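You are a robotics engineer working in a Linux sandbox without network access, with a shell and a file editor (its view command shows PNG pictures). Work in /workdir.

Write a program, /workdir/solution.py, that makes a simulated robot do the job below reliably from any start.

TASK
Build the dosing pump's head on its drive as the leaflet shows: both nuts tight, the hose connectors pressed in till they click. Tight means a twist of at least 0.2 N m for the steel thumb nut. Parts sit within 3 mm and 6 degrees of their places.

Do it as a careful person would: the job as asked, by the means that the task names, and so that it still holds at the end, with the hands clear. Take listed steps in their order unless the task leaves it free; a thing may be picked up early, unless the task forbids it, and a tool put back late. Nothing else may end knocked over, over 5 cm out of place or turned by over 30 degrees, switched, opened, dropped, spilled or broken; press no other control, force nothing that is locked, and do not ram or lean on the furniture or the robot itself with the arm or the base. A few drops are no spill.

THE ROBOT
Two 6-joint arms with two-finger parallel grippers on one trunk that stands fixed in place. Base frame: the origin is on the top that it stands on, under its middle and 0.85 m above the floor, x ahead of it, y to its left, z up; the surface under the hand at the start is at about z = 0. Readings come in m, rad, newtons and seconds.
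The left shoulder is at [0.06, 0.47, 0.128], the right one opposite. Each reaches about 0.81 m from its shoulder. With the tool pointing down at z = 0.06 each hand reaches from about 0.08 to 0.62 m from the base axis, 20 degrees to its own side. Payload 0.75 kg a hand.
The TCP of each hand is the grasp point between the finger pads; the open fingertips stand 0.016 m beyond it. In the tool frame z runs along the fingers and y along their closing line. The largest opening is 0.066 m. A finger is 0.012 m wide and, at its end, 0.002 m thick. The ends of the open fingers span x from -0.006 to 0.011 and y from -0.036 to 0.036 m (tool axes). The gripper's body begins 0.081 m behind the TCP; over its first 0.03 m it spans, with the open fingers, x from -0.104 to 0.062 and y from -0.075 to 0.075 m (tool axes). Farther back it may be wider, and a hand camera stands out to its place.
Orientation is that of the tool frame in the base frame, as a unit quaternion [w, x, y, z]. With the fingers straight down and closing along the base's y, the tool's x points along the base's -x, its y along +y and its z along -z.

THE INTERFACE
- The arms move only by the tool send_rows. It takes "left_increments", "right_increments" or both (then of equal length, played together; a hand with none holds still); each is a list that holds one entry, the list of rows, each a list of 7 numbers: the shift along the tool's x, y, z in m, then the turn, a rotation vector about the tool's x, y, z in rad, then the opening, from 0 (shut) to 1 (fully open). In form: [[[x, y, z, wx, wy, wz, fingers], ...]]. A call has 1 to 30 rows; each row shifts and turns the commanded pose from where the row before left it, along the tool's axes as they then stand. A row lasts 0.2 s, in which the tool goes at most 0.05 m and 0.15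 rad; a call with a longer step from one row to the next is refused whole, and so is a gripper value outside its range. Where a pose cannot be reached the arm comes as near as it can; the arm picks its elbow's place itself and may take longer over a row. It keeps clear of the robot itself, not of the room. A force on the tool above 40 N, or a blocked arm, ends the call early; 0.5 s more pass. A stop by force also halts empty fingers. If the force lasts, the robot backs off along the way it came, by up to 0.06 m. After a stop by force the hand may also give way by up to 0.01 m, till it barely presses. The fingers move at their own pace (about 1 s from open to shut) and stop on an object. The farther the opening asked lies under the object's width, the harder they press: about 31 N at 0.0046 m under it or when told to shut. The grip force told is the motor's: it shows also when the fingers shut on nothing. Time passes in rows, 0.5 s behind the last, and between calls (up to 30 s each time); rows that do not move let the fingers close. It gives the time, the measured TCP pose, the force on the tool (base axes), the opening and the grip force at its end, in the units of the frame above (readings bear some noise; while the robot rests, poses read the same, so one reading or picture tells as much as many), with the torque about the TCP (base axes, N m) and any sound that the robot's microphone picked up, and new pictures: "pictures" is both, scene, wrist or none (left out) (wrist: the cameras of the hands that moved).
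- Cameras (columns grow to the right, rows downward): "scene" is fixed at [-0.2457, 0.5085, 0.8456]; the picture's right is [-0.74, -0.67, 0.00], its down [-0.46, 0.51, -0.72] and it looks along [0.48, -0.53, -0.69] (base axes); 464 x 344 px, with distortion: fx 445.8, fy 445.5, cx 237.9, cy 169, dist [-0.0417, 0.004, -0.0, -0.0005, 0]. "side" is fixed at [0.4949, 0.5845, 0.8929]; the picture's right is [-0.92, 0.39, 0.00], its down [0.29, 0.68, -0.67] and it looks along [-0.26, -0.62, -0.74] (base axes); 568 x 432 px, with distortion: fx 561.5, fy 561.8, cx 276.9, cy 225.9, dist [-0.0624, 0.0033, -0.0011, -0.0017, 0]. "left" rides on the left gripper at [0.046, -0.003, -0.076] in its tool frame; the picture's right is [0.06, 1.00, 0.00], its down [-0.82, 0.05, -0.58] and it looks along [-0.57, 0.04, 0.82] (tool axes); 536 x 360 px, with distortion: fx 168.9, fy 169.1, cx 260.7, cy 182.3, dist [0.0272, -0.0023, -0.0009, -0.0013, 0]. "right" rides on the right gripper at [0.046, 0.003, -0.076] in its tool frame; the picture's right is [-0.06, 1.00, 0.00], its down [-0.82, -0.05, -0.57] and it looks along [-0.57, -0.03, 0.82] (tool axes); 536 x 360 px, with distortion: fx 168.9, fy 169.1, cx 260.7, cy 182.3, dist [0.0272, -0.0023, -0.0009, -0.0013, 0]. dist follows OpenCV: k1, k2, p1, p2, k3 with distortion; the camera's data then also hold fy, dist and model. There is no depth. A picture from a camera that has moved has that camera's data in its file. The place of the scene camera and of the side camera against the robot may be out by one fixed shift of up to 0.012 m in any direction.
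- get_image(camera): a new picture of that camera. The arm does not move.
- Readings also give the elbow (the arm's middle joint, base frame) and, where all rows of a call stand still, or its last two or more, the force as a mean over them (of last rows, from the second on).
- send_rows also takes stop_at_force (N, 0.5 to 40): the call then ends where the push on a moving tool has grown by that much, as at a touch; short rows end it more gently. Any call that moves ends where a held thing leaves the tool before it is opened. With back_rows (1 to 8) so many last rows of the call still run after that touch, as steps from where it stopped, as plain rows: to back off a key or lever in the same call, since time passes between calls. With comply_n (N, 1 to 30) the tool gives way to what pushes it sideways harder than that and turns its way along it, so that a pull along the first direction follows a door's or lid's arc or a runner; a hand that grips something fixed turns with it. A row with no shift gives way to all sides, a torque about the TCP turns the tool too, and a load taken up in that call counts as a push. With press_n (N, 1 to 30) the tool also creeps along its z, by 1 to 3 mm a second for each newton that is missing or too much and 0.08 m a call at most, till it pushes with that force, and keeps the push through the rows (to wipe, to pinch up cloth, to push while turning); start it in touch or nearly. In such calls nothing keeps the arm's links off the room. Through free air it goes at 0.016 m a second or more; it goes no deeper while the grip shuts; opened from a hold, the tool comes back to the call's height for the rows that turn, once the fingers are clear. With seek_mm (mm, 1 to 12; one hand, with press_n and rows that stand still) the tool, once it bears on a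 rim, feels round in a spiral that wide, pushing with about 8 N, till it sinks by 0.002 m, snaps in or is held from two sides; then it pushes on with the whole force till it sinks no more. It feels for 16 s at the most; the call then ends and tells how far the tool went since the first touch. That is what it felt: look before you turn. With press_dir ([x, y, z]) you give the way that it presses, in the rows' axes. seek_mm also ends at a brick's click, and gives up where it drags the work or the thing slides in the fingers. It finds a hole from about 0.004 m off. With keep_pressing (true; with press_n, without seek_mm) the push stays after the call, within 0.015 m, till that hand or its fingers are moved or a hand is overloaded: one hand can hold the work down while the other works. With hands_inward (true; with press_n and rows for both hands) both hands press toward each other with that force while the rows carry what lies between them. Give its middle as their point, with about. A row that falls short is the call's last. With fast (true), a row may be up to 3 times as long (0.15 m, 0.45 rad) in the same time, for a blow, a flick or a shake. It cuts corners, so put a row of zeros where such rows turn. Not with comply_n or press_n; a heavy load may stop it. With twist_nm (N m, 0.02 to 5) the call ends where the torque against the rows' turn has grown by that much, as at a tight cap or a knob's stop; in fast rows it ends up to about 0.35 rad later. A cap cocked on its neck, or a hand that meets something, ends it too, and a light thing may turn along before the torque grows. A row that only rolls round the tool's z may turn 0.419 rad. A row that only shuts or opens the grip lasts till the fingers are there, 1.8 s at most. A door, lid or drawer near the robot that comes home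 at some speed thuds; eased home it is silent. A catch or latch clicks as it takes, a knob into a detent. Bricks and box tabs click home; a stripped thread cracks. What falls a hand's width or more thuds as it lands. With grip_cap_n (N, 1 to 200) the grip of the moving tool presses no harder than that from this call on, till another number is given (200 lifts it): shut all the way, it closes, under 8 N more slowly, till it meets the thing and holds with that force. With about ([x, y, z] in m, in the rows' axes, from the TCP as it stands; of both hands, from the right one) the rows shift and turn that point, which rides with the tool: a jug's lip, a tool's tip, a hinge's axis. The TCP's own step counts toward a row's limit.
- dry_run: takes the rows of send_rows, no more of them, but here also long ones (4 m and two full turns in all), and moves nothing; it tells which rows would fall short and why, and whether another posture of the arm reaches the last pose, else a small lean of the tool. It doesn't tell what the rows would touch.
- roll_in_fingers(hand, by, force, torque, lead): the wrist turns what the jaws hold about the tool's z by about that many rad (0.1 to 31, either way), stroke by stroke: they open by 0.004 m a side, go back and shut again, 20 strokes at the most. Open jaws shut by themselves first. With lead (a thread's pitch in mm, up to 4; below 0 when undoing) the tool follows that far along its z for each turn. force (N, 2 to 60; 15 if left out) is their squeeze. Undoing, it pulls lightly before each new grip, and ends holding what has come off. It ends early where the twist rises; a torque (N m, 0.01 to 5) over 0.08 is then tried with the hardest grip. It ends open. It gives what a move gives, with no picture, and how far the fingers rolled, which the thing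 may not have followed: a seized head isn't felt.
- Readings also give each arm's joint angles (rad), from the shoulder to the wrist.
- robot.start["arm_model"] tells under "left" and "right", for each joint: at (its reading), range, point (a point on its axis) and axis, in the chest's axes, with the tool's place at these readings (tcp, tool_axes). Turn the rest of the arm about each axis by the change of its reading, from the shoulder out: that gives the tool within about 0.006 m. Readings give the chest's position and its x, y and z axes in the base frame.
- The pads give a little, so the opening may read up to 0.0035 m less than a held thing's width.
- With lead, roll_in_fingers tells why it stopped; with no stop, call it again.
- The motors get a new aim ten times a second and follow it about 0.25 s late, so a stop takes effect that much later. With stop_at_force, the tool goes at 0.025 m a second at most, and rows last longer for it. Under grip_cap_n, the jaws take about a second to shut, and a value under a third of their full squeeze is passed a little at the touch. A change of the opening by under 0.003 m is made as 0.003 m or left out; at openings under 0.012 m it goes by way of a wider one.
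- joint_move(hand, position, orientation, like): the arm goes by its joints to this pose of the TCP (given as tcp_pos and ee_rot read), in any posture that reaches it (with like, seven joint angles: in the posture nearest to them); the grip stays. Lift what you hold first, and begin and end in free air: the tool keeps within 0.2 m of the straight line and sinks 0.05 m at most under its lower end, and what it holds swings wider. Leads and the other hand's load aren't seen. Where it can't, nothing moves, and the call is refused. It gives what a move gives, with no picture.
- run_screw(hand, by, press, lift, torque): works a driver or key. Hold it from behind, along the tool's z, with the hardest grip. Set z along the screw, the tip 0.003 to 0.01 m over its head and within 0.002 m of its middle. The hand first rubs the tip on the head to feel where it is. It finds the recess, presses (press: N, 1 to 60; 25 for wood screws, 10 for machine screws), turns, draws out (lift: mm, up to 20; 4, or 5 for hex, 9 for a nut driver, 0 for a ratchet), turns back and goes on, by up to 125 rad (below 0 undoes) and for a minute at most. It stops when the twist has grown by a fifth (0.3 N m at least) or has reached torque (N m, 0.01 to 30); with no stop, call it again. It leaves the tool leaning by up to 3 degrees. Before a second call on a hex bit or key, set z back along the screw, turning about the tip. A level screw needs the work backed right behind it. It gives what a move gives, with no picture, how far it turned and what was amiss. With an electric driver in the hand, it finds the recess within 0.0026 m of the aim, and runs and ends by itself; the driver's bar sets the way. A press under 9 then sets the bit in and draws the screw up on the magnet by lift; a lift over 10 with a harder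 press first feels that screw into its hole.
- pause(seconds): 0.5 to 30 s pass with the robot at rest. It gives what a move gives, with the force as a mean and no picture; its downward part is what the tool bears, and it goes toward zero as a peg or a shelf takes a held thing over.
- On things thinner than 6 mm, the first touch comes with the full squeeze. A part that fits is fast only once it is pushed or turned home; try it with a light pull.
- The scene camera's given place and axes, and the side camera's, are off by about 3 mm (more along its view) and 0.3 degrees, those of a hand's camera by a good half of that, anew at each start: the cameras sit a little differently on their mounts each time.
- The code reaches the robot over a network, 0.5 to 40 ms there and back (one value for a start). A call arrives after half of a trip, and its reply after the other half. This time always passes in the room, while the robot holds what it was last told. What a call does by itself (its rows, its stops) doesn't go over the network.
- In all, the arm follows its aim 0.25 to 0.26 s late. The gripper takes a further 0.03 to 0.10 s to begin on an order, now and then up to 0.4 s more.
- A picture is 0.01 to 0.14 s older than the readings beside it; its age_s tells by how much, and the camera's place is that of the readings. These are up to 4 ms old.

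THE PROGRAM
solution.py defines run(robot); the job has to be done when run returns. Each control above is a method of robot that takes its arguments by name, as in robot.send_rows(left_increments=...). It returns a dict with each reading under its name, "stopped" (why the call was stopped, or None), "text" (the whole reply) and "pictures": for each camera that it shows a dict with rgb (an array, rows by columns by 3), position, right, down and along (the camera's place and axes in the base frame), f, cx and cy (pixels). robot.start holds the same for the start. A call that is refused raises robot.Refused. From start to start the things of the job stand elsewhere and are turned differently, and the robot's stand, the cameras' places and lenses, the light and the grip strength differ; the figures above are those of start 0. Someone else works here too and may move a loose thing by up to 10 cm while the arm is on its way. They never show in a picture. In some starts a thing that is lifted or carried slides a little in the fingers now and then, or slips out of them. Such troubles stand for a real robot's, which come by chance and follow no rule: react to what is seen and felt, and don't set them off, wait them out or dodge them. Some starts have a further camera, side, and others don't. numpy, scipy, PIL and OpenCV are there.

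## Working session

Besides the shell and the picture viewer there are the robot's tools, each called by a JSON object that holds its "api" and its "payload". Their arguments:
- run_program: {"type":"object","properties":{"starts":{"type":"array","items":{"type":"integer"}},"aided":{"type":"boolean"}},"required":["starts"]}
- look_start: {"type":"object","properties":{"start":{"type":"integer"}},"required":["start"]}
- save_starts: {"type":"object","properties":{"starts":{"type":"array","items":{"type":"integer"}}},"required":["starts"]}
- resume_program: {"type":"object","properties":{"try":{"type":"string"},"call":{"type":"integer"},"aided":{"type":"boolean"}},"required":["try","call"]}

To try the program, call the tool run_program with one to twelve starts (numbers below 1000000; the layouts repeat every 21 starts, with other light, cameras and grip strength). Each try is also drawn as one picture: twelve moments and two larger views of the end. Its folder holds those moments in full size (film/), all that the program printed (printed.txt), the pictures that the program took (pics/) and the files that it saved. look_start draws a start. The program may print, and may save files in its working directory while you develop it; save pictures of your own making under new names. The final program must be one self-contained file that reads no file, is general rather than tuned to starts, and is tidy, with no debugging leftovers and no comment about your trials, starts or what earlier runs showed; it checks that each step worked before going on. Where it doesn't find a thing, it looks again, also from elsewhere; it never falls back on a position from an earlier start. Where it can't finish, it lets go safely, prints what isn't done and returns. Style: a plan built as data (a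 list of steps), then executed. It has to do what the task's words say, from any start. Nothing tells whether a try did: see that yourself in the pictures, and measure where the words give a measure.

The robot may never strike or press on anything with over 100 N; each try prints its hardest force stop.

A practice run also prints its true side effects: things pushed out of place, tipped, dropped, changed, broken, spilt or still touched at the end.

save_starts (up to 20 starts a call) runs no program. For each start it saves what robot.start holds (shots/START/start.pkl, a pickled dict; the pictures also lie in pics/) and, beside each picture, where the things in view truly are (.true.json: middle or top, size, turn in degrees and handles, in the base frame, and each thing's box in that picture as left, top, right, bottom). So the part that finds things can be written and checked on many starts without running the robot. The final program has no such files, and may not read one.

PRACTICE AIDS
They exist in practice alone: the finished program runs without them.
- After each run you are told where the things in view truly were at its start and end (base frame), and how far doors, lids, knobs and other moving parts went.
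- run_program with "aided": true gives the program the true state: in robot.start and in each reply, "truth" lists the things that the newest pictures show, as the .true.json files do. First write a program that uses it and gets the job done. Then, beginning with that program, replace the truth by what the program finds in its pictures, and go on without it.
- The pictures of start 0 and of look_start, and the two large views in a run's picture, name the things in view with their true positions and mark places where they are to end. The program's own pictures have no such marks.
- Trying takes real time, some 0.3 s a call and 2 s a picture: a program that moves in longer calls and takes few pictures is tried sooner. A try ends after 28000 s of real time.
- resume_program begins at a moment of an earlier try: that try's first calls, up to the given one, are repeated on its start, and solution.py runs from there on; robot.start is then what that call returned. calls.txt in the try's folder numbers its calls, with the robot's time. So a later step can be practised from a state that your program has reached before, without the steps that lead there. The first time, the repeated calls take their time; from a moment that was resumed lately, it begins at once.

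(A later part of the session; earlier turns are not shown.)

View /workdir/v/a.png

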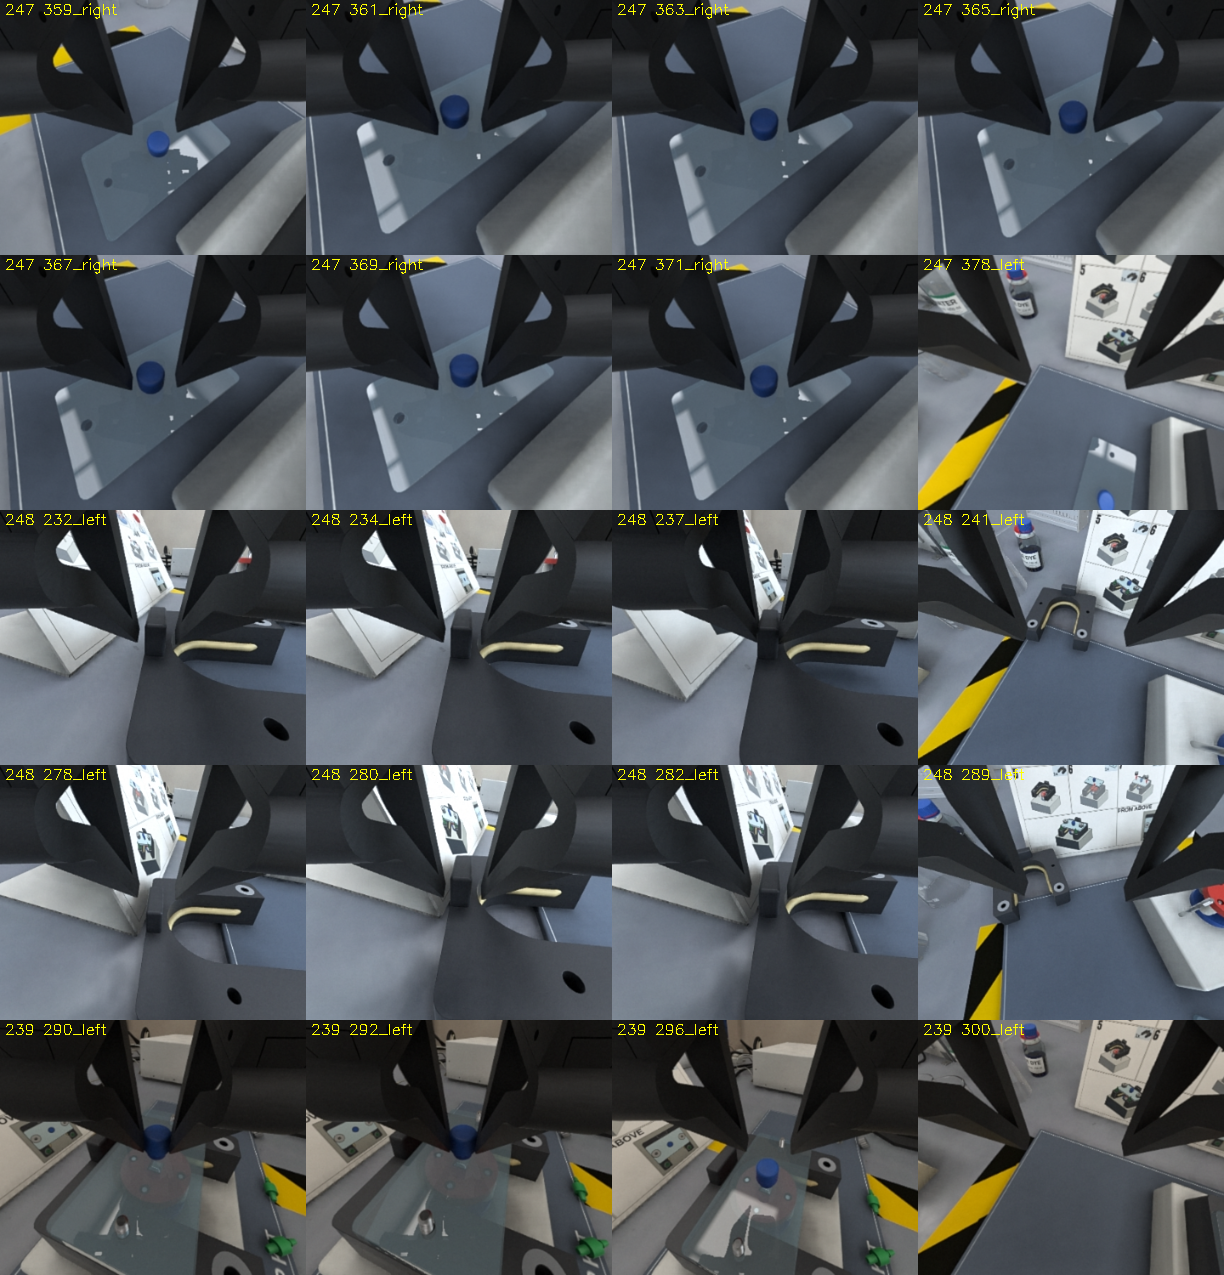

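```bash
cd /workdir && for f in runs/02[5-9]_*/dbg.txt runs/03*/dbg.txt; do awk -v r=${f:5:12} '/== route/{name=$5; line=$0} /gripped/{g=$0} /setback.*(left the tool|slipped out)/{print r, name, $1,$2, "| grip:", g}' $f; done | sed -E 's/ +/ /g' | cut -c1-150; echo; ./v.sh 033_start110 455 476 210; grep -n "HANDLES = " -A10 s/60_plan.py
```

```text
025_start34/ nut [630 852] | grip: [512 706] gripped 24.1 28.9
025_start34/ connector [893 1370] | grip: [890 1365] gripped 12.2 28.9
025_start39/ nut [480 568] | grip: [328 400] gripped 24.8 33.0
026_start58/ nut [438 472] | grip: [437 470] gripped 24.8 33.4
029_start72/ cover [225 252] | grip: [222 248] gripped 17.5 32.4
029_start74/ cassette [233 209] | grip: [230 205] gripped 11.6 28.0
032_start85/ connector [972 680] | grip: [945 659] gripped 12.0 32.8
032_start91/ nut [337 319] | grip: [336 317] gripped 24.5 33.1
032_start91/ nut [400 401] | grip: [397 397] gripped 24.1 33.5
032_start91/ nut [497 508] | grip: [496 506] gripped 24.8 33.4
033_start110 cassette [475 410] | grip: [474 408] gripped 11.5 30.9
035_start142 cover [326 300] | grip: [323 296] gripped 17.6 33.4

[456 392] load 0.88 h0.64/35 fit 0.78/81 [0.2 0. 0.2] [0. 0.2 -0. ] at [0.1 -0.6 101.8] TRUE-est [-0.1 0.7 0.2] tilt 1/0
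[459 395] on seat disc 0.80/65@100.6 0.81/89@100.8 0.50/90@103.6 0.19/106@111.7 [0.1 0.1 100.8] 0.03
[459 395] rotor h0.74/128 -1.8
[459 395] ** done: disc on the pins
[459 395] == route cassette on the studs [63.8 201.5 7.9] [('right', 5, [0, 0, 70], 35)] dry 179
[461 400] refit 0.56 0.88/170 [0.4 0.5 0.9] [0.2 0.3 0.2]
[463 402] refit 0.01 0.58/137 [-0.4 0. 0.6] [0.1 0.1 -0.1]
[463 402] grip miss [-0.6 -3.1 -0.3] -1.6 TRUE-est [0.1 -0.1 -1.1] tilt 0/1
[465 403] refit 0.4 0.63/123 [-0.5 -0.6 -0.7] [-0.3 -0.3 0.1]
[465 403] grip miss [-0.2 2.9 -0.9] 1.7 TRUE-est [0.7 0.4 -0.3] tilt 0/0
[467 404] refit 0.47 0.68/137 [0. 0.2 0.6] [-0. 0. 0.]
[467 404] grip miss [0.1 -2.8 0.5] -0.5 TRUE-est [0.7 0.3 -1. ] tilt 0/0
[469 405] refit 0.47 0.64/133 [0.4 -0.3 -0.1] [-0.1 -0. -0.2]
[469 405] grip miss [-1.9 2.2 0.5] -0.8 TRUE-est [0.3 0.5 -0.9] tilt 0/0
[471 406] refit 0.45 0.64/131 [-0.7 0.3 -0.2] [0.1 -0. 0. ]
[471 406] grip miss [0.5 -1.9 -1.3] -0.1 TRUE-est [1. 0.2 -0.7] tilt 0/0
[473 407] refit 0.59 0.62/129 [0.3 -0.1 0.2] [-0. 0. 0.1]
[473 407] grip miss [-0.9 0.9 -1. ] -0.8 TRUE-est [0.7 0.4 -0.9] tilt 0/0
[474 408] gripped 11.5 30.9
[475 410] !! stopped in row 4 (right hand): the held thing left the tool
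[475 410] ** setback: the right arm was stopped (stopped in row 4 (right hand): the held thing left the tool
60:HANDLES = {'rotor': Handle((0, 0, 0), 56, 3, 5, ANY_YAW, (0, 12, 24)),
61-           'disc': Handle((0, 0, 0), 56, 3, 5, ANY_YAW, (0, 12, 24)),
62-           'roller': Handle((0, 0, 0), 16, 5, 4.5, ANY_YAW, ROUND_TILTS),
63-           'nut': Handle((0, 0, 2), 25.4, 7, 4.5, ANY_YAW, ROUND_TILTS),
64-           'cassette': Handle((44, 0, 49), 12, 7, 6, (90, 270), (0, 12, 22, 28, 35)),
65-           'cover': Handle((0, 0, 19), 18.2, 8, 6, ANY_YAW, (0, 12, 22, 30)),
66-           'connector': Handle((0, 0, -2), 13.6, 3, 4.5, ANY_YAW, ROUND_TILTS)}
67:LYING_HANDLES = HANDLES | {'connector': replace(HANDLES['connector'], dip=5)}
68-# A round part that lies can also be held by its two ends; yaws and tilts then count from the upright.
69:END_HANDLES = {kind: Handle((0, 0, 0), width, 5, 4, (90, 270), (0, 5, 10, 14, 20, 30))
70-               for kind, width in zip(ROUND, (17, 16, 36))}
71-# If neither will do, it is gripped askew. It turns in the fingers then, but can be laid elsewhere.
72:SKEW_HANDLES = {kind: [replace(LYING_HANDLES[kind], play=3 + skew / 6, skew=skew, tilts=(0, 5, 10, 14, 18, 25, 35),
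73-                               yaws=(skew, -skew, 180 + skew, 180 - skew)) for skew in (15, 30, 45, 60, 72)]
74-                for kind in ROUND}
75-# Grips for cramped places: by how much the pads are set off sideways and upward, and what that costs.
76-CRAMPED = [(-3, 0, 3), (3, 0, 3), (0, 3, 3)]
77-
78-
79-@dataclass(eq=False)
80-class Seat:
81-    """A place to which a part can be taken."""
82-    poses: list             # in which the part may sit there
```

{"api": "run_program", "payload": {"starts": [252,253,255,256,257,258,262,263,266,268,269,272]}}

```text
start 252: the program ran to its end; ended at 918 s after 1548 calls; force stops 0; side effects: none; picture: runs/037_start252/film.png
truly, at the start (base frame, m): pump drive middle [0.323, -0.087, 0.067], turned -90.0 degrees; pump rotor middle [0.369, -0.229, 0.025], turned -45.0 degrees; pump roller middle [0.301, 0.029, 0.017], turned -4.0 degrees; pump roller middle [0.385, 0.016, 0.017], turned -99.0 degrees; pump roller middle [0.487, -0.305, 0.009], turned 10.0 degrees; pump roller middle [0.488, -0.27, 0.009], turned -25.0 degrees; rotor disc middle [0.391, -0.339, 0.013], turned 145.0 degrees; tube cassette middle [0.355, 0.113, 0.038], turned -90.0 degrees; pump cover middle [0.177, 0.149, 0.021], turned 30.0 degrees; steel thumb nut middle [0.199, 0.011, 0.016], turned -22.0 degrees; hose connector middle [0.274, -0.198, 0.015], turned -74.0 degrees; steel thumb nut middle [0.282, -0.273, 0.016], turned -180.0 degrees; hose connector middle [0.265, -0.463, 0.007], turned 175.0 degrees; water bottle cap middle [0.52, 0.49, 0.164], turned -85.0 degrees; small beaker middle [0.39, 0.495, 0.034], turned -120.0 degrees; lab beaker middle [0.38, 0.39, 0.048], turned -70.0 degrees
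truly, at the end (base frame, m): pump drive middle [0.323, -0.088, 0.067], turned -90.0 degrees; pump rotor middle [0.328, -0.088, 0.088], turned 91.0 degrees; pump roller middle [0.348, -0.088, 0.089], turned -68.0 degrees; pump roller middle [0.327, -0.068, 0.089], turned -92.0 degrees; pump roller middle [0.328, -0.109, 0.089], turned 17.0 degrees; pump roller middle [0.307, -0.088, 0.089], turned -110.0 degrees; rotor disc middle [0.327, -0.088, 0.102], turned -180.0 degrees; tube cassette middle [0.32, -0.087, 0.1], turned -90.0 degrees; pump cover middle [0.328, -0.088, 0.122], turned 90.0 degrees; steel thumb nut middle [0.328, -0.137, 0.123], turned -58.0 degrees; hose connector middle [0.276, -0.134, 0.117], turned 24.0 degrees; steel thumb nut middle [0.328, -0.039, 0.123], turned 147.0 degrees; hose connector middle [0.275, -0.042, 0.117], turned 24.0 degrees; lab beaker middle [0.38, 0.39, 0.048], turned -70.0 degrees; blank tube middle [0.222, 0.377, 0.055], turned -90.0 degrees; small beaker middle [0.39, 0.495, 0.034], turned -120.0 degrees
truly, parts that move: vortex mixer cup slides from 0 (shut) to 3 (open) mm: -0 at the start, -0 to -0 on the way, -0 at the end
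done: rotor on the shaft
done: roller 1 on its pin
done: roller 2 on its pin
done: roller 3 on its pin
done: roller 4 on its pin
done: disc on the pins
done: cassette on the studs
done: cover on the studs
done: nut 1 on its stud
done: nut 1 tight
done: nut 2 on its stud
done: nut 2 tight
done: connector 1 pressed in
done: connector 2 pressed in

start 253: the program ran to its end; ended at 901 s after 1614 calls; force stops 0; side effects: none; picture: runs/037_start253/film.png
truly, at the start (base frame, m): pump drive middle [0.31, -0.068, 0.067], turned -92.0 degrees; pump rotor middle [0.378, -0.191, 0.025], turned -92.0 degrees; pump roller middle [0.451, -0.18, 0.009], turned -69.0 degrees; pump roller middle [0.455, -0.044, 0.009], turned -171.0 degrees; pump roller middle [0.395, -0.34, 0.017], turned -158.0 degrees; pump roller middle [0.467, -0.37, 0.009], turned 36.0 degrees; rotor disc middle [0.468, -0.305, 0.005], turned -4.0 degrees; tube cassette middle [0.348, 0.131, 0.038], turned -92.0 degrees; pump cover middle [0.178, 0.083, 0.021], turned 16.0 degrees; steel thumb nut middle [0.174, 0.0, 0.016], turned 125.0 degrees; hose connector middle [0.363, -0.402, 0.007], turned -153.0 degrees; steel thumb nut middle [0.286, -0.373, 0.016], turned -1.0 degrees; hose connector middle [0.245, -0.423, 0.007], turned 67.0 degrees; water bottle cap middle [0.52, 0.49, 0.164], turned -85.0 degrees; small beaker middle [0.39, 0.495, 0.034], turned -120.0 degrees; lab beaker middle [0.38, 0.39, 0.048], turned -70.0 degrees
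truly, at the end (base frame, m): pump drive middle [0.309, -0.069, 0.067], turned -92.0 degrees; pump rotor middle [0.314, -0.069, 0.088], turned -90.0 degrees; pump roller middle [0.335, -0.069, 0.089], turned -123.0 degrees; pump roller middle [0.294, -0.069, 0.089], turned 151.0 degrees; pump roller middle [0.314, -0.048, 0.089], turned -99.0 degrees; pump roller middle [0.314, -0.09, 0.089], turned 110.0 degrees; rotor disc middle [0.314, -0.069, 0.102], turned 0.0 degrees; tube cassette middle [0.306, -0.069, 0.1], turned -92.0 degrees; pump cover middle [0.315, -0.069, 0.122], turned 88.0 degrees; steel thumb nut middle [0.313, -0.118, 0.123], turned 112.0 degrees; hose connector middle [0.263, -0.022, 0.117], turned 20.0 degrees; steel thumb nut middle [0.316, -0.02, 0.123], turned -51.0 degrees; hose connector middle [0.261, -0.114, 0.117], turned -52.0 degrees; tube stopper middle [0.221, 0.457, 0.107], turned -94.0 degrees; tube stopper middle [0.222, 0.482, 0.107], turned -90.0 degrees; tube stopper middle [0.222, 0.509, 0.107], turned -89.0 degrees
done: rotor on the shaft
done: roller 1 on its pin
setback: the roller is not where it was
done: roller 2 on its pin
done: roller 3 on its pin
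done: roller 4 on its pin
done: disc on the pins
done: cassette on the studs
done: cover on the studs
done: nut 1 on its stud
done: nut 1 tight
done: nut 2 on its stud
done: nut 2 tight
done: connector 1 pressed in
done: connector 2 pressed in

start 255: the program ran to its end; ended at 995 s after 1460 calls; force stops 0; side effects: none; picture: runs/037_start255/film.png
truly, at the start (base frame, m): pump drive middle [0.325, -0.09, 0.067], turned -90.0 degrees; pump rotor middle [0.442, -0.171, 0.024], turned -1.0 degrees; pump roller middle [0.464, -0.303, 0.009], turned -64.0 degrees; pump roller middle [0.365, 0.011, 0.017], turned -68.0 degrees; pump roller middle [0.467, -0.261, 0.009], turned 99.0 degrees; pump roller middle [0.317, -0.205, 0.017], turned 108.0 degrees; rotor disc middle [0.377, -0.356, 0.013], turned 76.0 degrees; tube cassette middle [0.4, 0.13, 0.038], turned -91.0 degrees; pump cover middle [0.17, 0.094, 0.02], turned 34.0 degrees; steel thumb nut middle [0.161, -0.12, 0.008], turned 160.0 degrees; hose connector middle [0.269, 0.017, 0.015], turned 113.0 degrees; steel thumb nut middle [0.305, -0.423, 0.013], turned -173.0 degrees; hose connector middle [0.231, -0.227, 0.015], turned -30.0 degrees; water bottle cap middle [0.52, 0.49, 0.164], turned -85.0 degrees; small beaker middle [0.39, 0.495, 0.034], turned -120.0 degrees; lab beaker middle [0.38, 0.39, 0.048], turned -70.0 degrees
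truly, at the end (base frame, m): pump drive middle [0.324, -0.092, 0.067], turned -90.0 degrees; pump rotor middle [0.329, -0.092, 0.088], turned -91.0 degrees; pump roller middle [0.349, -0.092, 0.089], turned -70.0 degrees; pump roller middle [0.329, -0.071, 0.089], turned -54.0 degrees; pump roller middle [0.309, -0.091, 0.089], turned 127.0 degrees; pump roller middle [0.328, -0.112, 0.089], turned 112.0 degrees; rotor disc middle [0.329, -0.092, 0.102], turned 89.0 degrees; tube cassette middle [0.321, -0.092, 0.1], turned -90.0 degrees; pump cover middle [0.329, -0.092, 0.122], turned 90.0 degrees; steel thumb nut middle [0.329, -0.141, 0.123], turned 24.0 degrees; hose connector middle [0.277, -0.046, 0.117], turned 119.0 degrees; steel thumb nut middle [0.329, -0.043, 0.123], turned 23.0 degrees; hose connector middle [0.277, -0.138, 0.117], turned 21.0 degrees; tube stopper middle [0.221, 0.457, 0.107], turned -94.0 degrees; tube stopper middle [0.222, 0.481, 0.107], turned -90.0 degrees; tube stopper middle [0.222, 0.507, 0.107], turned -90.0 degrees
done: rotor on the shaft
done: roller 1 on its pin
done: roller 2 on its pin
done: roller 3 on its pin
done: roller 4 on its pin
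done: disc on the pins
done: cassette on the studs
done: cover on the studs
done: nut 1 on its stud
done: nut 1 tight
done: nut 2 on its stud
done: nut 2 tight
done: connector 1 pressed in
done: connector 2 pressed in

start 256: the program ran to its end; ended at 1122 s after 1398 calls; force stops 0; side effects: none; picture: runs/037_start256/film.png
truly, at the start (base frame, m): pump drive middle [0.325, -0.09, 0.067], turned -90.0 degrees; pump rotor middle [0.408, -0.218, 0.025], turned 14.0 degrees; pump roller middle [0.352, -0.312, 0.017], turned -118.0 degrees; pump roller middle [0.465, -0.059, 0.009], turned 25.0 degrees; pump roller middle [0.32, -0.199, 0.017], turned -160.0 degrees; pump roller middle [0.317, -0.379, 0.017], turned -136.0 degrees; rotor disc middle [0.412, -0.318, 0.013], turned 85.0 degrees; tube cassette middle [0.393, 0.135, 0.038], turned -62.0 degrees; pump cover middle [0.187, 0.14, 0.021], turned 60.0 degrees; steel thumb nut middle [0.165, -0.189, 0.008], turned 145.0 degrees; hose connector middle [0.274, -0.366, 0.015], turned -4.0 degrees; steel thumb nut middle [0.177, -0.031, 0.011], turned 126.0 degrees; hose connector middle [0.271, -0.322, 0.015], turned 25.0 degrees; water bottle cap middle [0.52, 0.49, 0.164], turned -85.0 degrees; small beaker middle [0.39, 0.495, 0.034], turned -120.0 degrees; lab beaker middle [0.38, 0.39, 0.048], turned -70.0 degrees
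truly, at the end (base frame, m): pump drive middle [0.325, -0.092, 0.067], turned -91.0 degrees; pump rotor middle [0.329, -0.092, 0.088], turned -3.0 degrees; pump roller middle [0.331, -0.072, 0.089], turned -71.0 degrees; pump roller middle [0.328, -0.113, 0.089], turned 65.0 degrees; pump roller middle [0.309, -0.09, 0.089], turned -56.0 degrees; pump roller middle [0.35, -0.093, 0.089], turned -141.0 degrees; rotor disc middle [0.33, -0.092, 0.102], turned 87.0 degrees; tube cassette middle [0.322, -0.092, 0.1], turned -91.0 degrees; pump cover middle [0.329, -0.093, 0.122], turned 89.0 degrees; steel thumb nut middle [0.329, -0.141, 0.123], turned 126.0 degrees; hose connector middle [0.278, -0.046, 0.117], turned 38.0 degrees; steel thumb nut middle [0.33, -0.043, 0.123], turned 55.0 degrees; hose connector middle [0.277, -0.138, 0.117], turned 114.0 degrees; tube stopper middle [0.221, 0.457, 0.107], turned -93.0 degrees; tube stopper middle [0.222, 0.481, 0.107], turned -90.0 degrees; tube stopper middle [0.223, 0.508, 0.107], turned -90.0 degrees
done: rotor on the shaft
done: roller 1 on its pin
done: roller 2 on its pin
setback: the roller is not where it was
done: roller 3 on its pin
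done: roller 4 on its pin
done: disc on the pins
done: cassette on the studs
done: cover on the studs
done: nut 1 on its stud
done: nut 1 tight
setback: no nut was found that a hand can bring to its seat
setback: the nut has shifted in the fingers so that the hand has no room
done: nut 2 on its stud
done: nut 2 tight
done: connector 1 pressed in
done: connector 2 pressed in

start 257: the program ran to its end; ended at 994 s after 2586 calls; force stops 0; side effects: none; picture: runs/037_start257/film.png
truly, at the start (base frame, m): pump drive middle [0.311, -0.076, 0.067], turned -91.0 degrees; pump rotor middle [0.364, -0.221, 0.025], turned -91.0 degrees; pump roller middle [0.41, -0.009, 0.017], turned -144.0 degrees; pump roller middle [0.418, -0.155, 0.017], turned -103.0 degrees; pump roller middle [0.455, -0.282, 0.009], turned -49.0 degrees; pump roller middle [0.429, -0.207, 0.007], turned 75.0 degrees; rotor disc middle [0.319, -0.304, 0.013], turned -163.0 degrees; tube cassette middle [0.376, 0.127, 0.038], turned -108.0 degrees; pump cover middle [0.187, 0.161, 0.021], turned 104.0 degrees; steel thumb nut middle [0.181, -0.19, 0.016], turned -85.0 degrees; hose connector middle [0.1, -0.267, 0.007], turned 162.0 degrees; steel thumb nut middle [0.336, -0.466, 0.008], turned -35.0 degrees; hose connector middle [0.131, -0.27, 0.007], turned -49.0 degrees; water bottle cap middle [0.52, 0.49, 0.164], turned -85.0 degrees; small beaker middle [0.39, 0.495, 0.034], turned -120.0 degrees; lab beaker middle [0.38, 0.39, 0.048], turned -70.0 degrees
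truly, at the end (base frame, m): pump drive middle [0.311, -0.077, 0.067], turned -91.0 degrees; pump rotor middle [0.316, -0.076, 0.088], turned -92.0 degrees; pump roller middle [0.317, -0.056, 0.089], turned -69.0 degrees; pump roller middle [0.337, -0.077, 0.089], turned -87.0 degrees; pump roller middle [0.296, -0.076, 0.089], turned -31.0 degrees; pump roller middle [0.316, -0.097, 0.089], turned 154.0 degrees; rotor disc middle [0.316, -0.076, 0.102], turned 178.0 degrees; tube cassette middle [0.308, -0.076, 0.1], turned -91.0 degrees; pump cover middle [0.317, -0.076, 0.122], turned 89.0 degrees; steel thumb nut middle [0.315, -0.126, 0.123], turned -126.0 degrees; hose connector middle [0.265, -0.03, 0.117], turned -31.0 degrees; steel thumb nut middle [0.317, -0.028, 0.123], turned -82.0 degrees; hose connector middle [0.263, -0.121, 0.117], turned 21.0 degrees; tube stopper middle [0.22, 0.457, 0.107], turned -95.0 degrees; tube stopper middle [0.222, 0.481, 0.107], turned -90.0 degrees; tube stopper middle [0.224, 0.508, 0.107], turned -89.0 degrees
done: rotor on the shaft
done: roller 1 on its pin
done: roller 2 on its pin
done: roller 3 on its pin
done: roller 4 on its pin
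done: disc on the pins
done: cassette on the studs
done: cover on the studs
done: nut 1 on its stud
done: nut 1 tight
done: nut 2 on its stud
done: nut 2 tight
done: connector 1 pressed in
done: connector 2 pressed in

start 258: the program ran to its end; ended at 1052 s after 2137 calls; force stops 0; side effects: none; picture: runs/037_start258/film.png
truly, at the start (base frame, m): pump drive middle [0.325, -0.09, 0.067], turned -90.0 degrees; pump rotor middle [0.414, -0.231, 0.025], turned 24.0 degrees; pump roller middle [0.459, -0.012, 0.009], turned 14.0 degrees; pump roller middle [0.422, -0.019, 0.017], turned -46.0 degrees; pump roller middle [0.313, -0.375, 0.017], turned -173.0 degrees; pump roller middle [0.389, -0.311, 0.017], turned 30.0 degrees; rotor disc middle [0.426, -0.378, 0.013], turned 59.0 degrees; tube cassette middle [0.373, 0.188, 0.038], turned -104.0 degrees; pump cover middle [0.174, 0.059, 0.02], turned 103.0 degrees; steel thumb nut middle [0.227, -0.236, 0.016], turned 46.0 degrees; hose connector middle [0.218, -0.162, 0.015], turned -112.0 degrees; steel thumb nut middle [0.048, -0.228, 0.008], turned -136.0 degrees; hose connector middle [0.237, -0.418, 0.007], turned -76.0 degrees; water bottle cap middle [0.52, 0.49, 0.164], turned -85.0 degrees; small beaker middle [0.39, 0.495, 0.034], turned -120.0 degrees; lab beaker middle [0.38, 0.39, 0.048], turned -70.0 degrees
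truly, at the end (base frame, m): pump drive middle [0.325, -0.092, 0.067], turned -91.0 degrees; pump rotor middle [0.33, -0.092, 0.088], turned 0.0 degrees; pump roller middle [0.309, -0.091, 0.089], turned -28.0 degrees; pump roller middle [0.33, -0.112, 0.089], turned 27.0 degrees; pump roller middle [0.33, -0.072, 0.089], turned -159.0 degrees; pump roller middle [0.35, -0.092, 0.089], turned 21.0 degrees; rotor disc middle [0.33, -0.092, 0.102], turned 90.0 degrees; tube cassette middle [0.322, -0.092, 0.1], turned -91.0 degrees; pump cover middle [0.33, -0.093, 0.122], turned 89.0 degrees; steel thumb nut middle [0.329, -0.141, 0.123], turned -3.0 degrees; hose connector middle [0.277, -0.137, 0.117], turned 110.0 degrees; steel thumb nut middle [0.33, -0.043, 0.123], turned -169.0 degrees; hose connector middle [0.278, -0.046, 0.117], turned 128.0 degrees; tube stopper middle [0.221, 0.457, 0.107], turned -93.0 degrees; tube stopper middle [0.222, 0.481, 0.107], turned -90.0 degrees; tube stopper middle [0.222, 0.507, 0.107], turned -90.0 degrees
done: rotor on the shaft
done: roller 1 on its pin
done: roller 2 on its pin
done: roller 3 on its pin
setback: the roller is not where it was
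done: roller 4 on its pin
done: disc on the pins
done: cassette on the studs
done: cover on the studs
done: nut 1 on its stud
done: nut 1 tight
done: nut 2 on its stud
done: nut 2 tight
done: connector 1 pressed in
done: connector 2 pressed in

start 262: the program ran to its end; ended at 950 s after 1915 calls; force stops 0; side effects: none; picture: runs/037_start262/film.png
truly, at the start (base frame, m): pump drive middle [0.325, -0.09, 0.067], turned -90.0 degrees; pump rotor middle [0.38, -0.235, 0.025], turned -90.0 degrees; pump roller middle [0.456, -0.226, 0.009], turned -100.0 degrees; pump roller middle [0.316, -0.207, 0.017], turned -64.0 degrees; pump roller middle [0.467, -0.275, 0.009], turned 178.0 degrees; pump roller middle [0.468, -0.319, 0.009], turned 139.0 degrees; rotor disc middle [0.401, -0.341, 0.013], turned 164.0 degrees; tube cassette middle [0.298, 0.169, 0.038], turned -135.0 degrees; pump cover middle [0.178, -0.066, 0.02], turned 58.0 degrees; steel thumb nut middle [0.233, -0.299, 0.016], turned 113.0 degrees; hose connector middle [0.238, -0.468, 0.007], turned -126.0 degrees; steel thumb nut middle [0.315, -0.467, 0.008], turned -173.0 degrees; hose connector middle [0.164, -0.323, 0.007], turned -113.0 degrees; water bottle cap middle [0.52, 0.49, 0.164], turned -85.0 degrees; small beaker middle [0.39, 0.495, 0.034], turned -120.0 degrees; lab beaker middle [0.38, 0.39, 0.048], turned -70.0 degrees
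truly, at the end (base frame, m): pump drive middle [0.325, -0.09, 0.067], turned -90.0 degrees; pump rotor middle [0.33, -0.09, 0.088], turned -88.0 degrees; pump roller middle [0.329, -0.07, 0.089], turned -19.0 degrees; pump roller middle [0.35, -0.089, 0.089], turned 22.0 degrees; pump roller middle [0.33, -0.111, 0.089], turned -160.0 degrees; pump roller middle [0.309, -0.09, 0.089], turned 143.0 degrees; rotor disc middle [0.33, -0.09, 0.102], turned -179.0 degrees; tube cassette middle [0.322, -0.09, 0.1], turned -90.0 degrees; pump cover middle [0.33, -0.09, 0.122], turned 90.0 degrees; steel thumb nut middle [0.33, -0.041, 0.123], turned 47.0 degrees; hose connector middle [0.278, -0.136, 0.117], turned 24.0 degrees; steel thumb nut middle [0.33, -0.139, 0.123], turned 140.0 degrees; hose connector middle [0.278, -0.044, 0.117], turned 125.0 degrees; tube stopper middle [0.222, 0.482, 0.107], turned -90.0 degrees; tube stopper middle [0.222, 0.508, 0.107], turned -90.0 degrees; water bottle cap middle [0.52, 0.49, 0.164], turned -85.0 degrees
done: rotor on the shaft
done: roller 1 on its pin
done: roller 2 on its pin
done: roller 3 on its pin
done: roller 4 on its pin
done: disc on the pins
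done: cassette on the studs
done: cover on the studs
done: nut 1 on its stud
done: nut 1 tight
done: nut 2 on its stud
done: nut 2 tight
done: connector 1 pressed in
done: connector 2 pressed in

start 263: the program ran to its end; ended at 871 s after 1712 calls; force stops 0; side effects: none; picture: runs/037_start263/film.png
truly, at the start (base frame, m): pump drive middle [0.317, -0.078, 0.067], turned -91.0 degrees; pump rotor middle [0.342, -0.289, 0.025], turned -86.0 degrees; pump roller middle [0.343, -0.366, 0.017], turned -26.0 degrees; pump roller middle [0.417, 0.023, 0.017], turned 121.0 degrees; pump roller middle [0.419, -0.27, 0.017], turned 9.0 degrees; pump roller middle [0.367, -0.187, 0.017], turned 150.0 degrees; rotor disc middle [0.426, -0.352, 0.011], turned -34.0 degrees; tube cassette middle [0.353, 0.121, 0.038], turned -91.0 degrees; pump cover middle [0.192, 0.121, 0.021], turned 168.0 degrees; steel thumb nut middle [0.191, 0.041, 0.016], turned 95.0 degrees; hose connector middle [0.254, -0.44, 0.007], turned 51.0 degrees; steel thumb nut middle [0.211, -0.383, 0.016], turned 13.0 degrees; hose connector middle [0.187, -0.302, 0.015], turned -140.0 degrees; water bottle cap middle [0.52, 0.49, 0.164], turned -85.0 degrees; small beaker middle [0.39, 0.495, 0.034], turned -120.0 degrees; lab beaker middle [0.38, 0.39, 0.048], turned -70.0 degrees
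truly, at the end (base frame, m): pump drive middle [0.316, -0.079, 0.067], turned -91.0 degrees; pump rotor middle [0.321, -0.079, 0.088], turned -92.0 degrees; pump roller middle [0.322, -0.059, 0.089], turned -24.0 degrees; pump roller middle [0.321, -0.099, 0.089], turned 152.0 degrees; pump roller middle [0.342, -0.08, 0.089], turned -10.0 degrees; rotor disc middle [0.321, -0.079, 0.102], turned -2.0 degrees; tube cassette middle [0.313, -0.079, 0.1], turned -92.0 degrees; pump cover middle [0.321, -0.079, 0.122], turned 88.0 degrees; steel thumb nut middle [0.32, -0.128, 0.123], turned 95.0 degrees; hose connector middle [0.267, -0.123, 0.117], turned -82.0 degrees; steel thumb nut middle [0.322, -0.03, 0.123], turned -39.0 degrees; hose connector middle [0.27, -0.031, 0.117], turned 19.0 degrees; tube stopper middle [0.222, 0.481, 0.107], turned -90.0 degrees; tube stopper middle [0.222, 0.507, 0.107], turned -90.0 degrees; glass test tube middle [0.247, 0.428, 0.055], turned -90.0 degrees; glass test tube middle [0.247, 0.48, 0.055], turned -90.0 degrees
done: rotor on the shaft
done: roller 1 on its pin
done: roller 2 on its pin
done: roller 3 on its pin
done: roller 4 on its pin
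done: disc on the pins
done: cassette on the studs
done: cover on the studs
done: nut 1 on its stud
done: nut 1 tight
done: nut 2 on its stud
done: nut 2 tight
done: connector 1 pressed in
done: connector 2 pressed in

start 266: the program ran to its end; ended at 1089 s after 2331 calls; force stops 0; side effects: none; picture: runs/037_start266/film.png
truly, at the start (base frame, m): pump drive middle [0.331, -0.087, 0.067], turned -90.0 degrees; pump rotor middle [0.388, -0.232, 0.025], turned -90.0 degrees; pump roller middle [0.388, 0.02, 0.017], turned 10.0 degrees; pump roller middle [0.431, -0.017, 0.017], turned 40.0 degrees; pump roller middle [0.304, -0.252, 0.017], turned -160.0 degrees; pump roller middle [0.453, -0.216, 0.007], turned 89.0 degrees; rotor disc middle [0.458, -0.324, 0.01], turned 124.0 degrees; tube cassette middle [0.365, 0.148, 0.038], turned 50.0 degrees; pump cover middle [0.224, 0.162, 0.021], turned 94.0 degrees; steel thumb nut middle [0.299, -0.412, 0.013], turned -176.0 degrees; hose connector middle [0.232, -0.439, 0.007], turned -64.0 degrees; steel thumb nut middle [0.323, -0.462, 0.008], turned -5.0 degrees; hose connector middle [0.208, -0.308, 0.015], turned -139.0 degrees; water bottle cap middle [0.52, 0.49, 0.164], turned -85.0 degrees; small beaker middle [0.39, 0.495, 0.034], turned -120.0 degrees; lab beaker middle [0.38, 0.39, 0.048], turned -70.0 degrees
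truly, at the end (base frame, m): pump drive middle [0.331, -0.089, 0.067], turned -90.0 degrees; pump rotor middle [0.336, -0.089, 0.088], turned -92.0 degrees; pump roller middle [0.316, -0.087, 0.089], turned 61.0 degrees; pump roller middle [0.337, -0.068, 0.089], turned 66.0 degrees; pump roller middle [0.356, -0.089, 0.089], turned -173.0 degrees; pump roller middle [0.335, -0.109, 0.089], turned -116.0 degrees; rotor disc middle [0.336, -0.089, 0.102], turned 87.0 degrees; tube cassette middle [0.328, -0.089, 0.1], turned -90.0 degrees; pump cover middle [0.336, -0.089, 0.122], turned 90.0 degrees; steel thumb nut middle [0.336, -0.04, 0.123], turned -95.0 degrees; hose connector middle [0.284, -0.044, 0.117], turned 145.0 degrees; steel thumb nut middle [0.336, -0.138, 0.123], turned -37.0 degrees; hose connector middle [0.284, -0.136, 0.117], turned 38.0 degrees; tube stopper middle [0.222, 0.482, 0.107], turned -90.0 degrees; glass test tube middle [0.247, 0.428, 0.055], turned -90.0 degrees; lab beaker middle [0.38, 0.39, 0.048], turned -70.0 degrees
done: rotor on the shaft
done: roller 1 on its pin
done: roller 2 on its pin
done: roller 3 on its pin
done: roller 4 on its pin
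done: disc on the pins
done: cassette on the studs
done: cover on the studs
done: nut 1 on its stud
done: nut 1 tight
done: nut 2 on its stud
done: nut 2 tight
done: connector 1 pressed in
done: connector 2 pressed in

start 268: the program ran to its end; ended at 1064 s after 2220 calls; force stops 0; side effects: none; picture: runs/037_start268/film.png
truly, at the start (base frame, m): pump drive middle [0.331, -0.085, 0.067], turned -91.0 degrees; pump rotor middle [0.417, -0.236, 0.025], turned 145.0 degrees; pump roller middle [0.309, -0.188, 0.017], turned -151.0 degrees; pump roller middle [0.338, -0.32, 0.017], turned 142.0 degrees; pump roller middle [0.436, -0.072, 0.017], turned 95.0 degrees; pump roller middle [0.326, -0.359, 0.017], turned 84.0 degrees; rotor disc middle [0.425, -0.352, 0.013], turned 42.0 degrees; tube cassette middle [0.38, 0.194, 0.038], turned -73.0 degrees; pump cover middle [0.287, 0.045, 0.021], turned -2.0 degrees; steel thumb nut middle [0.165, -0.174, 0.008], turned -63.0 degrees; hose connector middle [0.163, -0.223, 0.007], turned 69.0 degrees; steel thumb nut middle [0.195, -0.358, 0.016], turned 132.0 degrees; hose connector middle [0.196, -0.121, 0.015], turned 126.0 degrees; water bottle cap middle [0.52, 0.49, 0.164], turned -85.0 degrees; small beaker middle [0.39, 0.495, 0.034], turned -120.0 degrees; lab beaker middle [0.38, 0.39, 0.048], turned -70.0 degrees
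truly, at the end (base frame, m): pump drive middle [0.33, -0.086, 0.067], turned -91.0 degrees; pump rotor middle [0.335, -0.086, 0.088], turned 180.0 degrees; pump roller middle [0.355, -0.087, 0.089], turned -76.0 degrees; pump roller middle [0.314, -0.086, 0.089], turned 113.0 degrees; pump roller middle [0.335, -0.066, 0.089], turned 10.0 degrees; pump roller middle [0.335, -0.107, 0.089], turned 126.0 degrees; rotor disc middle [0.335, -0.086, 0.102], turned 89.0 degrees; tube cassette middle [0.327, -0.087, 0.1], turned -91.0 degrees; pump cover middle [0.335, -0.087, 0.122], turned -91.0 degrees; steel thumb nut middle [0.336, -0.037, 0.123], turned -110.0 degrees; hose connector middle [0.284, -0.04, 0.117], turned 51.0 degrees; steel thumb nut middle [0.334, -0.135, 0.123], turned 97.0 degrees; hose connector middle [0.282, -0.132, 0.117], turned 40.0 degrees; tube stopper middle [0.221, 0.457, 0.107], turned -94.0 degrees; tube stopper middle [0.222, 0.482, 0.107], turned -90.0 degrees; tube stopper middle [0.222, 0.508, 0.107], turned -90.0 degrees
done: rotor on the shaft
done: roller 1 on its pin
done: roller 2 on its pin
done: roller 3 on its pin
done: roller 4 on its pin
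done: disc on the pins
done: cassette on the studs
setback: the cover is not where it was
done: cover on the studs
done: nut 1 on its stud
done: nut 1 tight
done: nut 2 on its stud
done: nut 2 tight
done: connector 1 pressed in
done: connector 2 pressed in

start 269: the program ran to its end; ended at 992 s after 1923 calls; force stops 0; side effects: none; picture: runs/037_start269/film.png
truly, at the start (base frame, m): pump drive middle [0.315, -0.076, 0.067], turned -90.0 degrees; pump rotor middle [0.489, -0.36, 0.017], turned 14.0 degrees; pump roller middle [0.414, -0.241, 0.017], turned -95.0 degrees; pump roller middle [0.452, 0.046, 0.009], turned -163.0 degrees; pump roller middle [0.304, -0.212, 0.017], turned -17.0 degrees; pump roller middle [0.375, -0.186, 0.017], turned 20.0 degrees; rotor disc middle [0.336, -0.358, 0.013], turned -138.0 degrees; tube cassette middle [0.387, 0.161, 0.038], turned -76.0 degrees; pump cover middle [0.159, -0.044, 0.019], turned 63.0 degrees; steel thumb nut middle [0.198, -0.31, 0.016], turned 156.0 degrees; hose connector middle [0.255, -0.235, 0.015], turned -41.0 degrees; steel thumb nut middle [0.239, -0.384, 0.016], turned 93.0 degrees; hose connector middle [0.215, -0.154, 0.015], turned -176.0 degrees; water bottle cap middle [0.52, 0.49, 0.164], turned -85.0 degrees; small beaker middle [0.39, 0.495, 0.034], turned -120.0 degrees; lab beaker middle [0.38, 0.39, 0.048], turned -70.0 degrees
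truly, at the end (base frame, m): pump drive middle [0.317, -0.081, 0.067], turned -93.0 degrees; pump rotor middle [0.322, -0.081, 0.088], turned -2.0 degrees; pump roller middle [0.321, -0.102, 0.089], turned -53.0 degrees; pump roller middle [0.342, -0.082, 0.089], turned -68.0 degrees; pump roller middle [0.301, -0.08, 0.089], turned -70.0 degrees; rotor disc middle [0.322, -0.081, 0.102], turned -92.0 degrees; tube cassette middle [0.314, -0.081, 0.1], turned -93.0 degrees; pump cover middle [0.321, -0.081, 0.122], turned 87.0 degrees; steel thumb nut middle [0.319, -0.13, 0.123], turned 145.0 degrees; hose connector middle [0.268, -0.124, 0.117], turned -56.0 degrees; steel thumb nut middle [0.325, -0.032, 0.123], turned 41.0 degrees; hose connector middle [0.273, -0.033, 0.117], turned 16.0 degrees; tube stopper middle [0.221, 0.457, 0.107], turned -94.0 degrees; tube stopper middle [0.222, 0.482, 0.107], turned -90.0 degrees; tube stopper middle [0.222, 0.508, 0.107], turned -89.0 degrees; water bottle cap middle [0.52, 0.49, 0.164], turned -85.0 degrees
done: rotor on the shaft
done: roller 1 on its pin
done: roller 2 on its pin
done: roller 3 on its pin
done: roller 4 on its pin
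done: disc on the pins
setback: the left arm was stopped (stopped in row 4 (left hand): the held thing left the tool; the commanded pose is now the measured one)
done: cassette on the studs
done: cover on the studs
done: nut 1 on its stud
done: nut 1 tight
done: nut 2 on its stud
done: nut 2 tight
done: connector 1 pressed in
done: connector 2 pressed in

start 272: the program ran to its end; ended at 1009 s after 1841 calls; force stops 0; side effects: none; picture: runs/037_start272/film.png
truly, at the start (base frame, m): pump drive middle [0.325, -0.09, 0.067], turned -90.0 degrees; pump rotor middle [0.38, -0.235, 0.025], turned -90.0 degrees; pump roller middle [0.307, -0.215, 0.017], turned -90.0 degrees; pump roller middle [0.453, 0.007, 0.009], turned 17.0 degrees; pump roller middle [0.326, -0.346, 0.017], turned -46.0 degrees; pump roller middle [0.482, -0.304, 0.009], turned 27.0 degrees; rotor disc middle [0.385, -0.343, 0.013], turned 11.0 degrees; tube cassette middle [0.369, 0.153, 0.038], turned 6.0 degrees; pump cover middle [0.217, 0.148, 0.021], turned -133.0 degrees; steel thumb nut middle [0.202, -0.442, 0.008], turned -36.0 degrees; hose connector middle [0.197, -0.059, 0.015], turned -160.0 degrees; steel thumb nut middle [0.195, -0.313, 0.016], turned -61.0 degrees; hose connector middle [0.246, -0.231, 0.015], turned -56.0 degrees; water bottle cap middle [0.52, 0.49, 0.164], turned -85.0 degrees; small beaker middle [0.39, 0.495, 0.034], turned -120.0 degrees; lab beaker middle [0.38, 0.39, 0.048], turned -70.0 degrees
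truly, at the end (base frame, m): pump drive middle [0.326, -0.093, 0.067], turned -92.0 degrees; pump rotor middle [0.33, -0.093, 0.088], turned -92.0 degrees; pump roller middle [0.331, -0.072, 0.089], turned -115.0 degrees; pump roller middle [0.31, -0.092, 0.089], turned 23.0 degrees; pump roller middle [0.351, -0.093, 0.089], turned -46.0 degrees; pump roller middle [0.33, -0.113, 0.089], turned 40.0 degrees; rotor disc middle [0.331, -0.093, 0.102], turned -2.0 degrees; tube cassette middle [0.323, -0.093, 0.1], turned -92.0 degrees; pump cover middle [0.331, -0.092, 0.122], turned 88.0 degrees; steel thumb nut middle [0.329, -0.142, 0.123], turned -39.0 degrees; hose connector middle [0.28, -0.046, 0.117], turned -51.0 degrees; steel thumb nut middle [0.332, -0.044, 0.123], turned -81.0 degrees; hose connector middle [0.278, -0.138, 0.117], turned 38.0 degrees; tube stopper middle [0.221, 0.457, 0.107], turned -94.0 degrees; tube stopper middle [0.222, 0.481, 0.107], turned -90.0 degrees; tube stopper middle [0.222, 0.507, 0.107], turned -90.0 degrees
done: rotor on the shaft
done: roller 1 on its pin
done: roller 2 on its pin
done: roller 3 on its pin
done: roller 4 on its pin
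done: disc on the pins
done: cassette on the studs
done: cover on the studs
done: nut 1 on its stud
done: nut 1 tight
done: nut 2 on its stud
done: nut 2 tight
done: connector 1 pressed in
done: connector 2 pressed in
```

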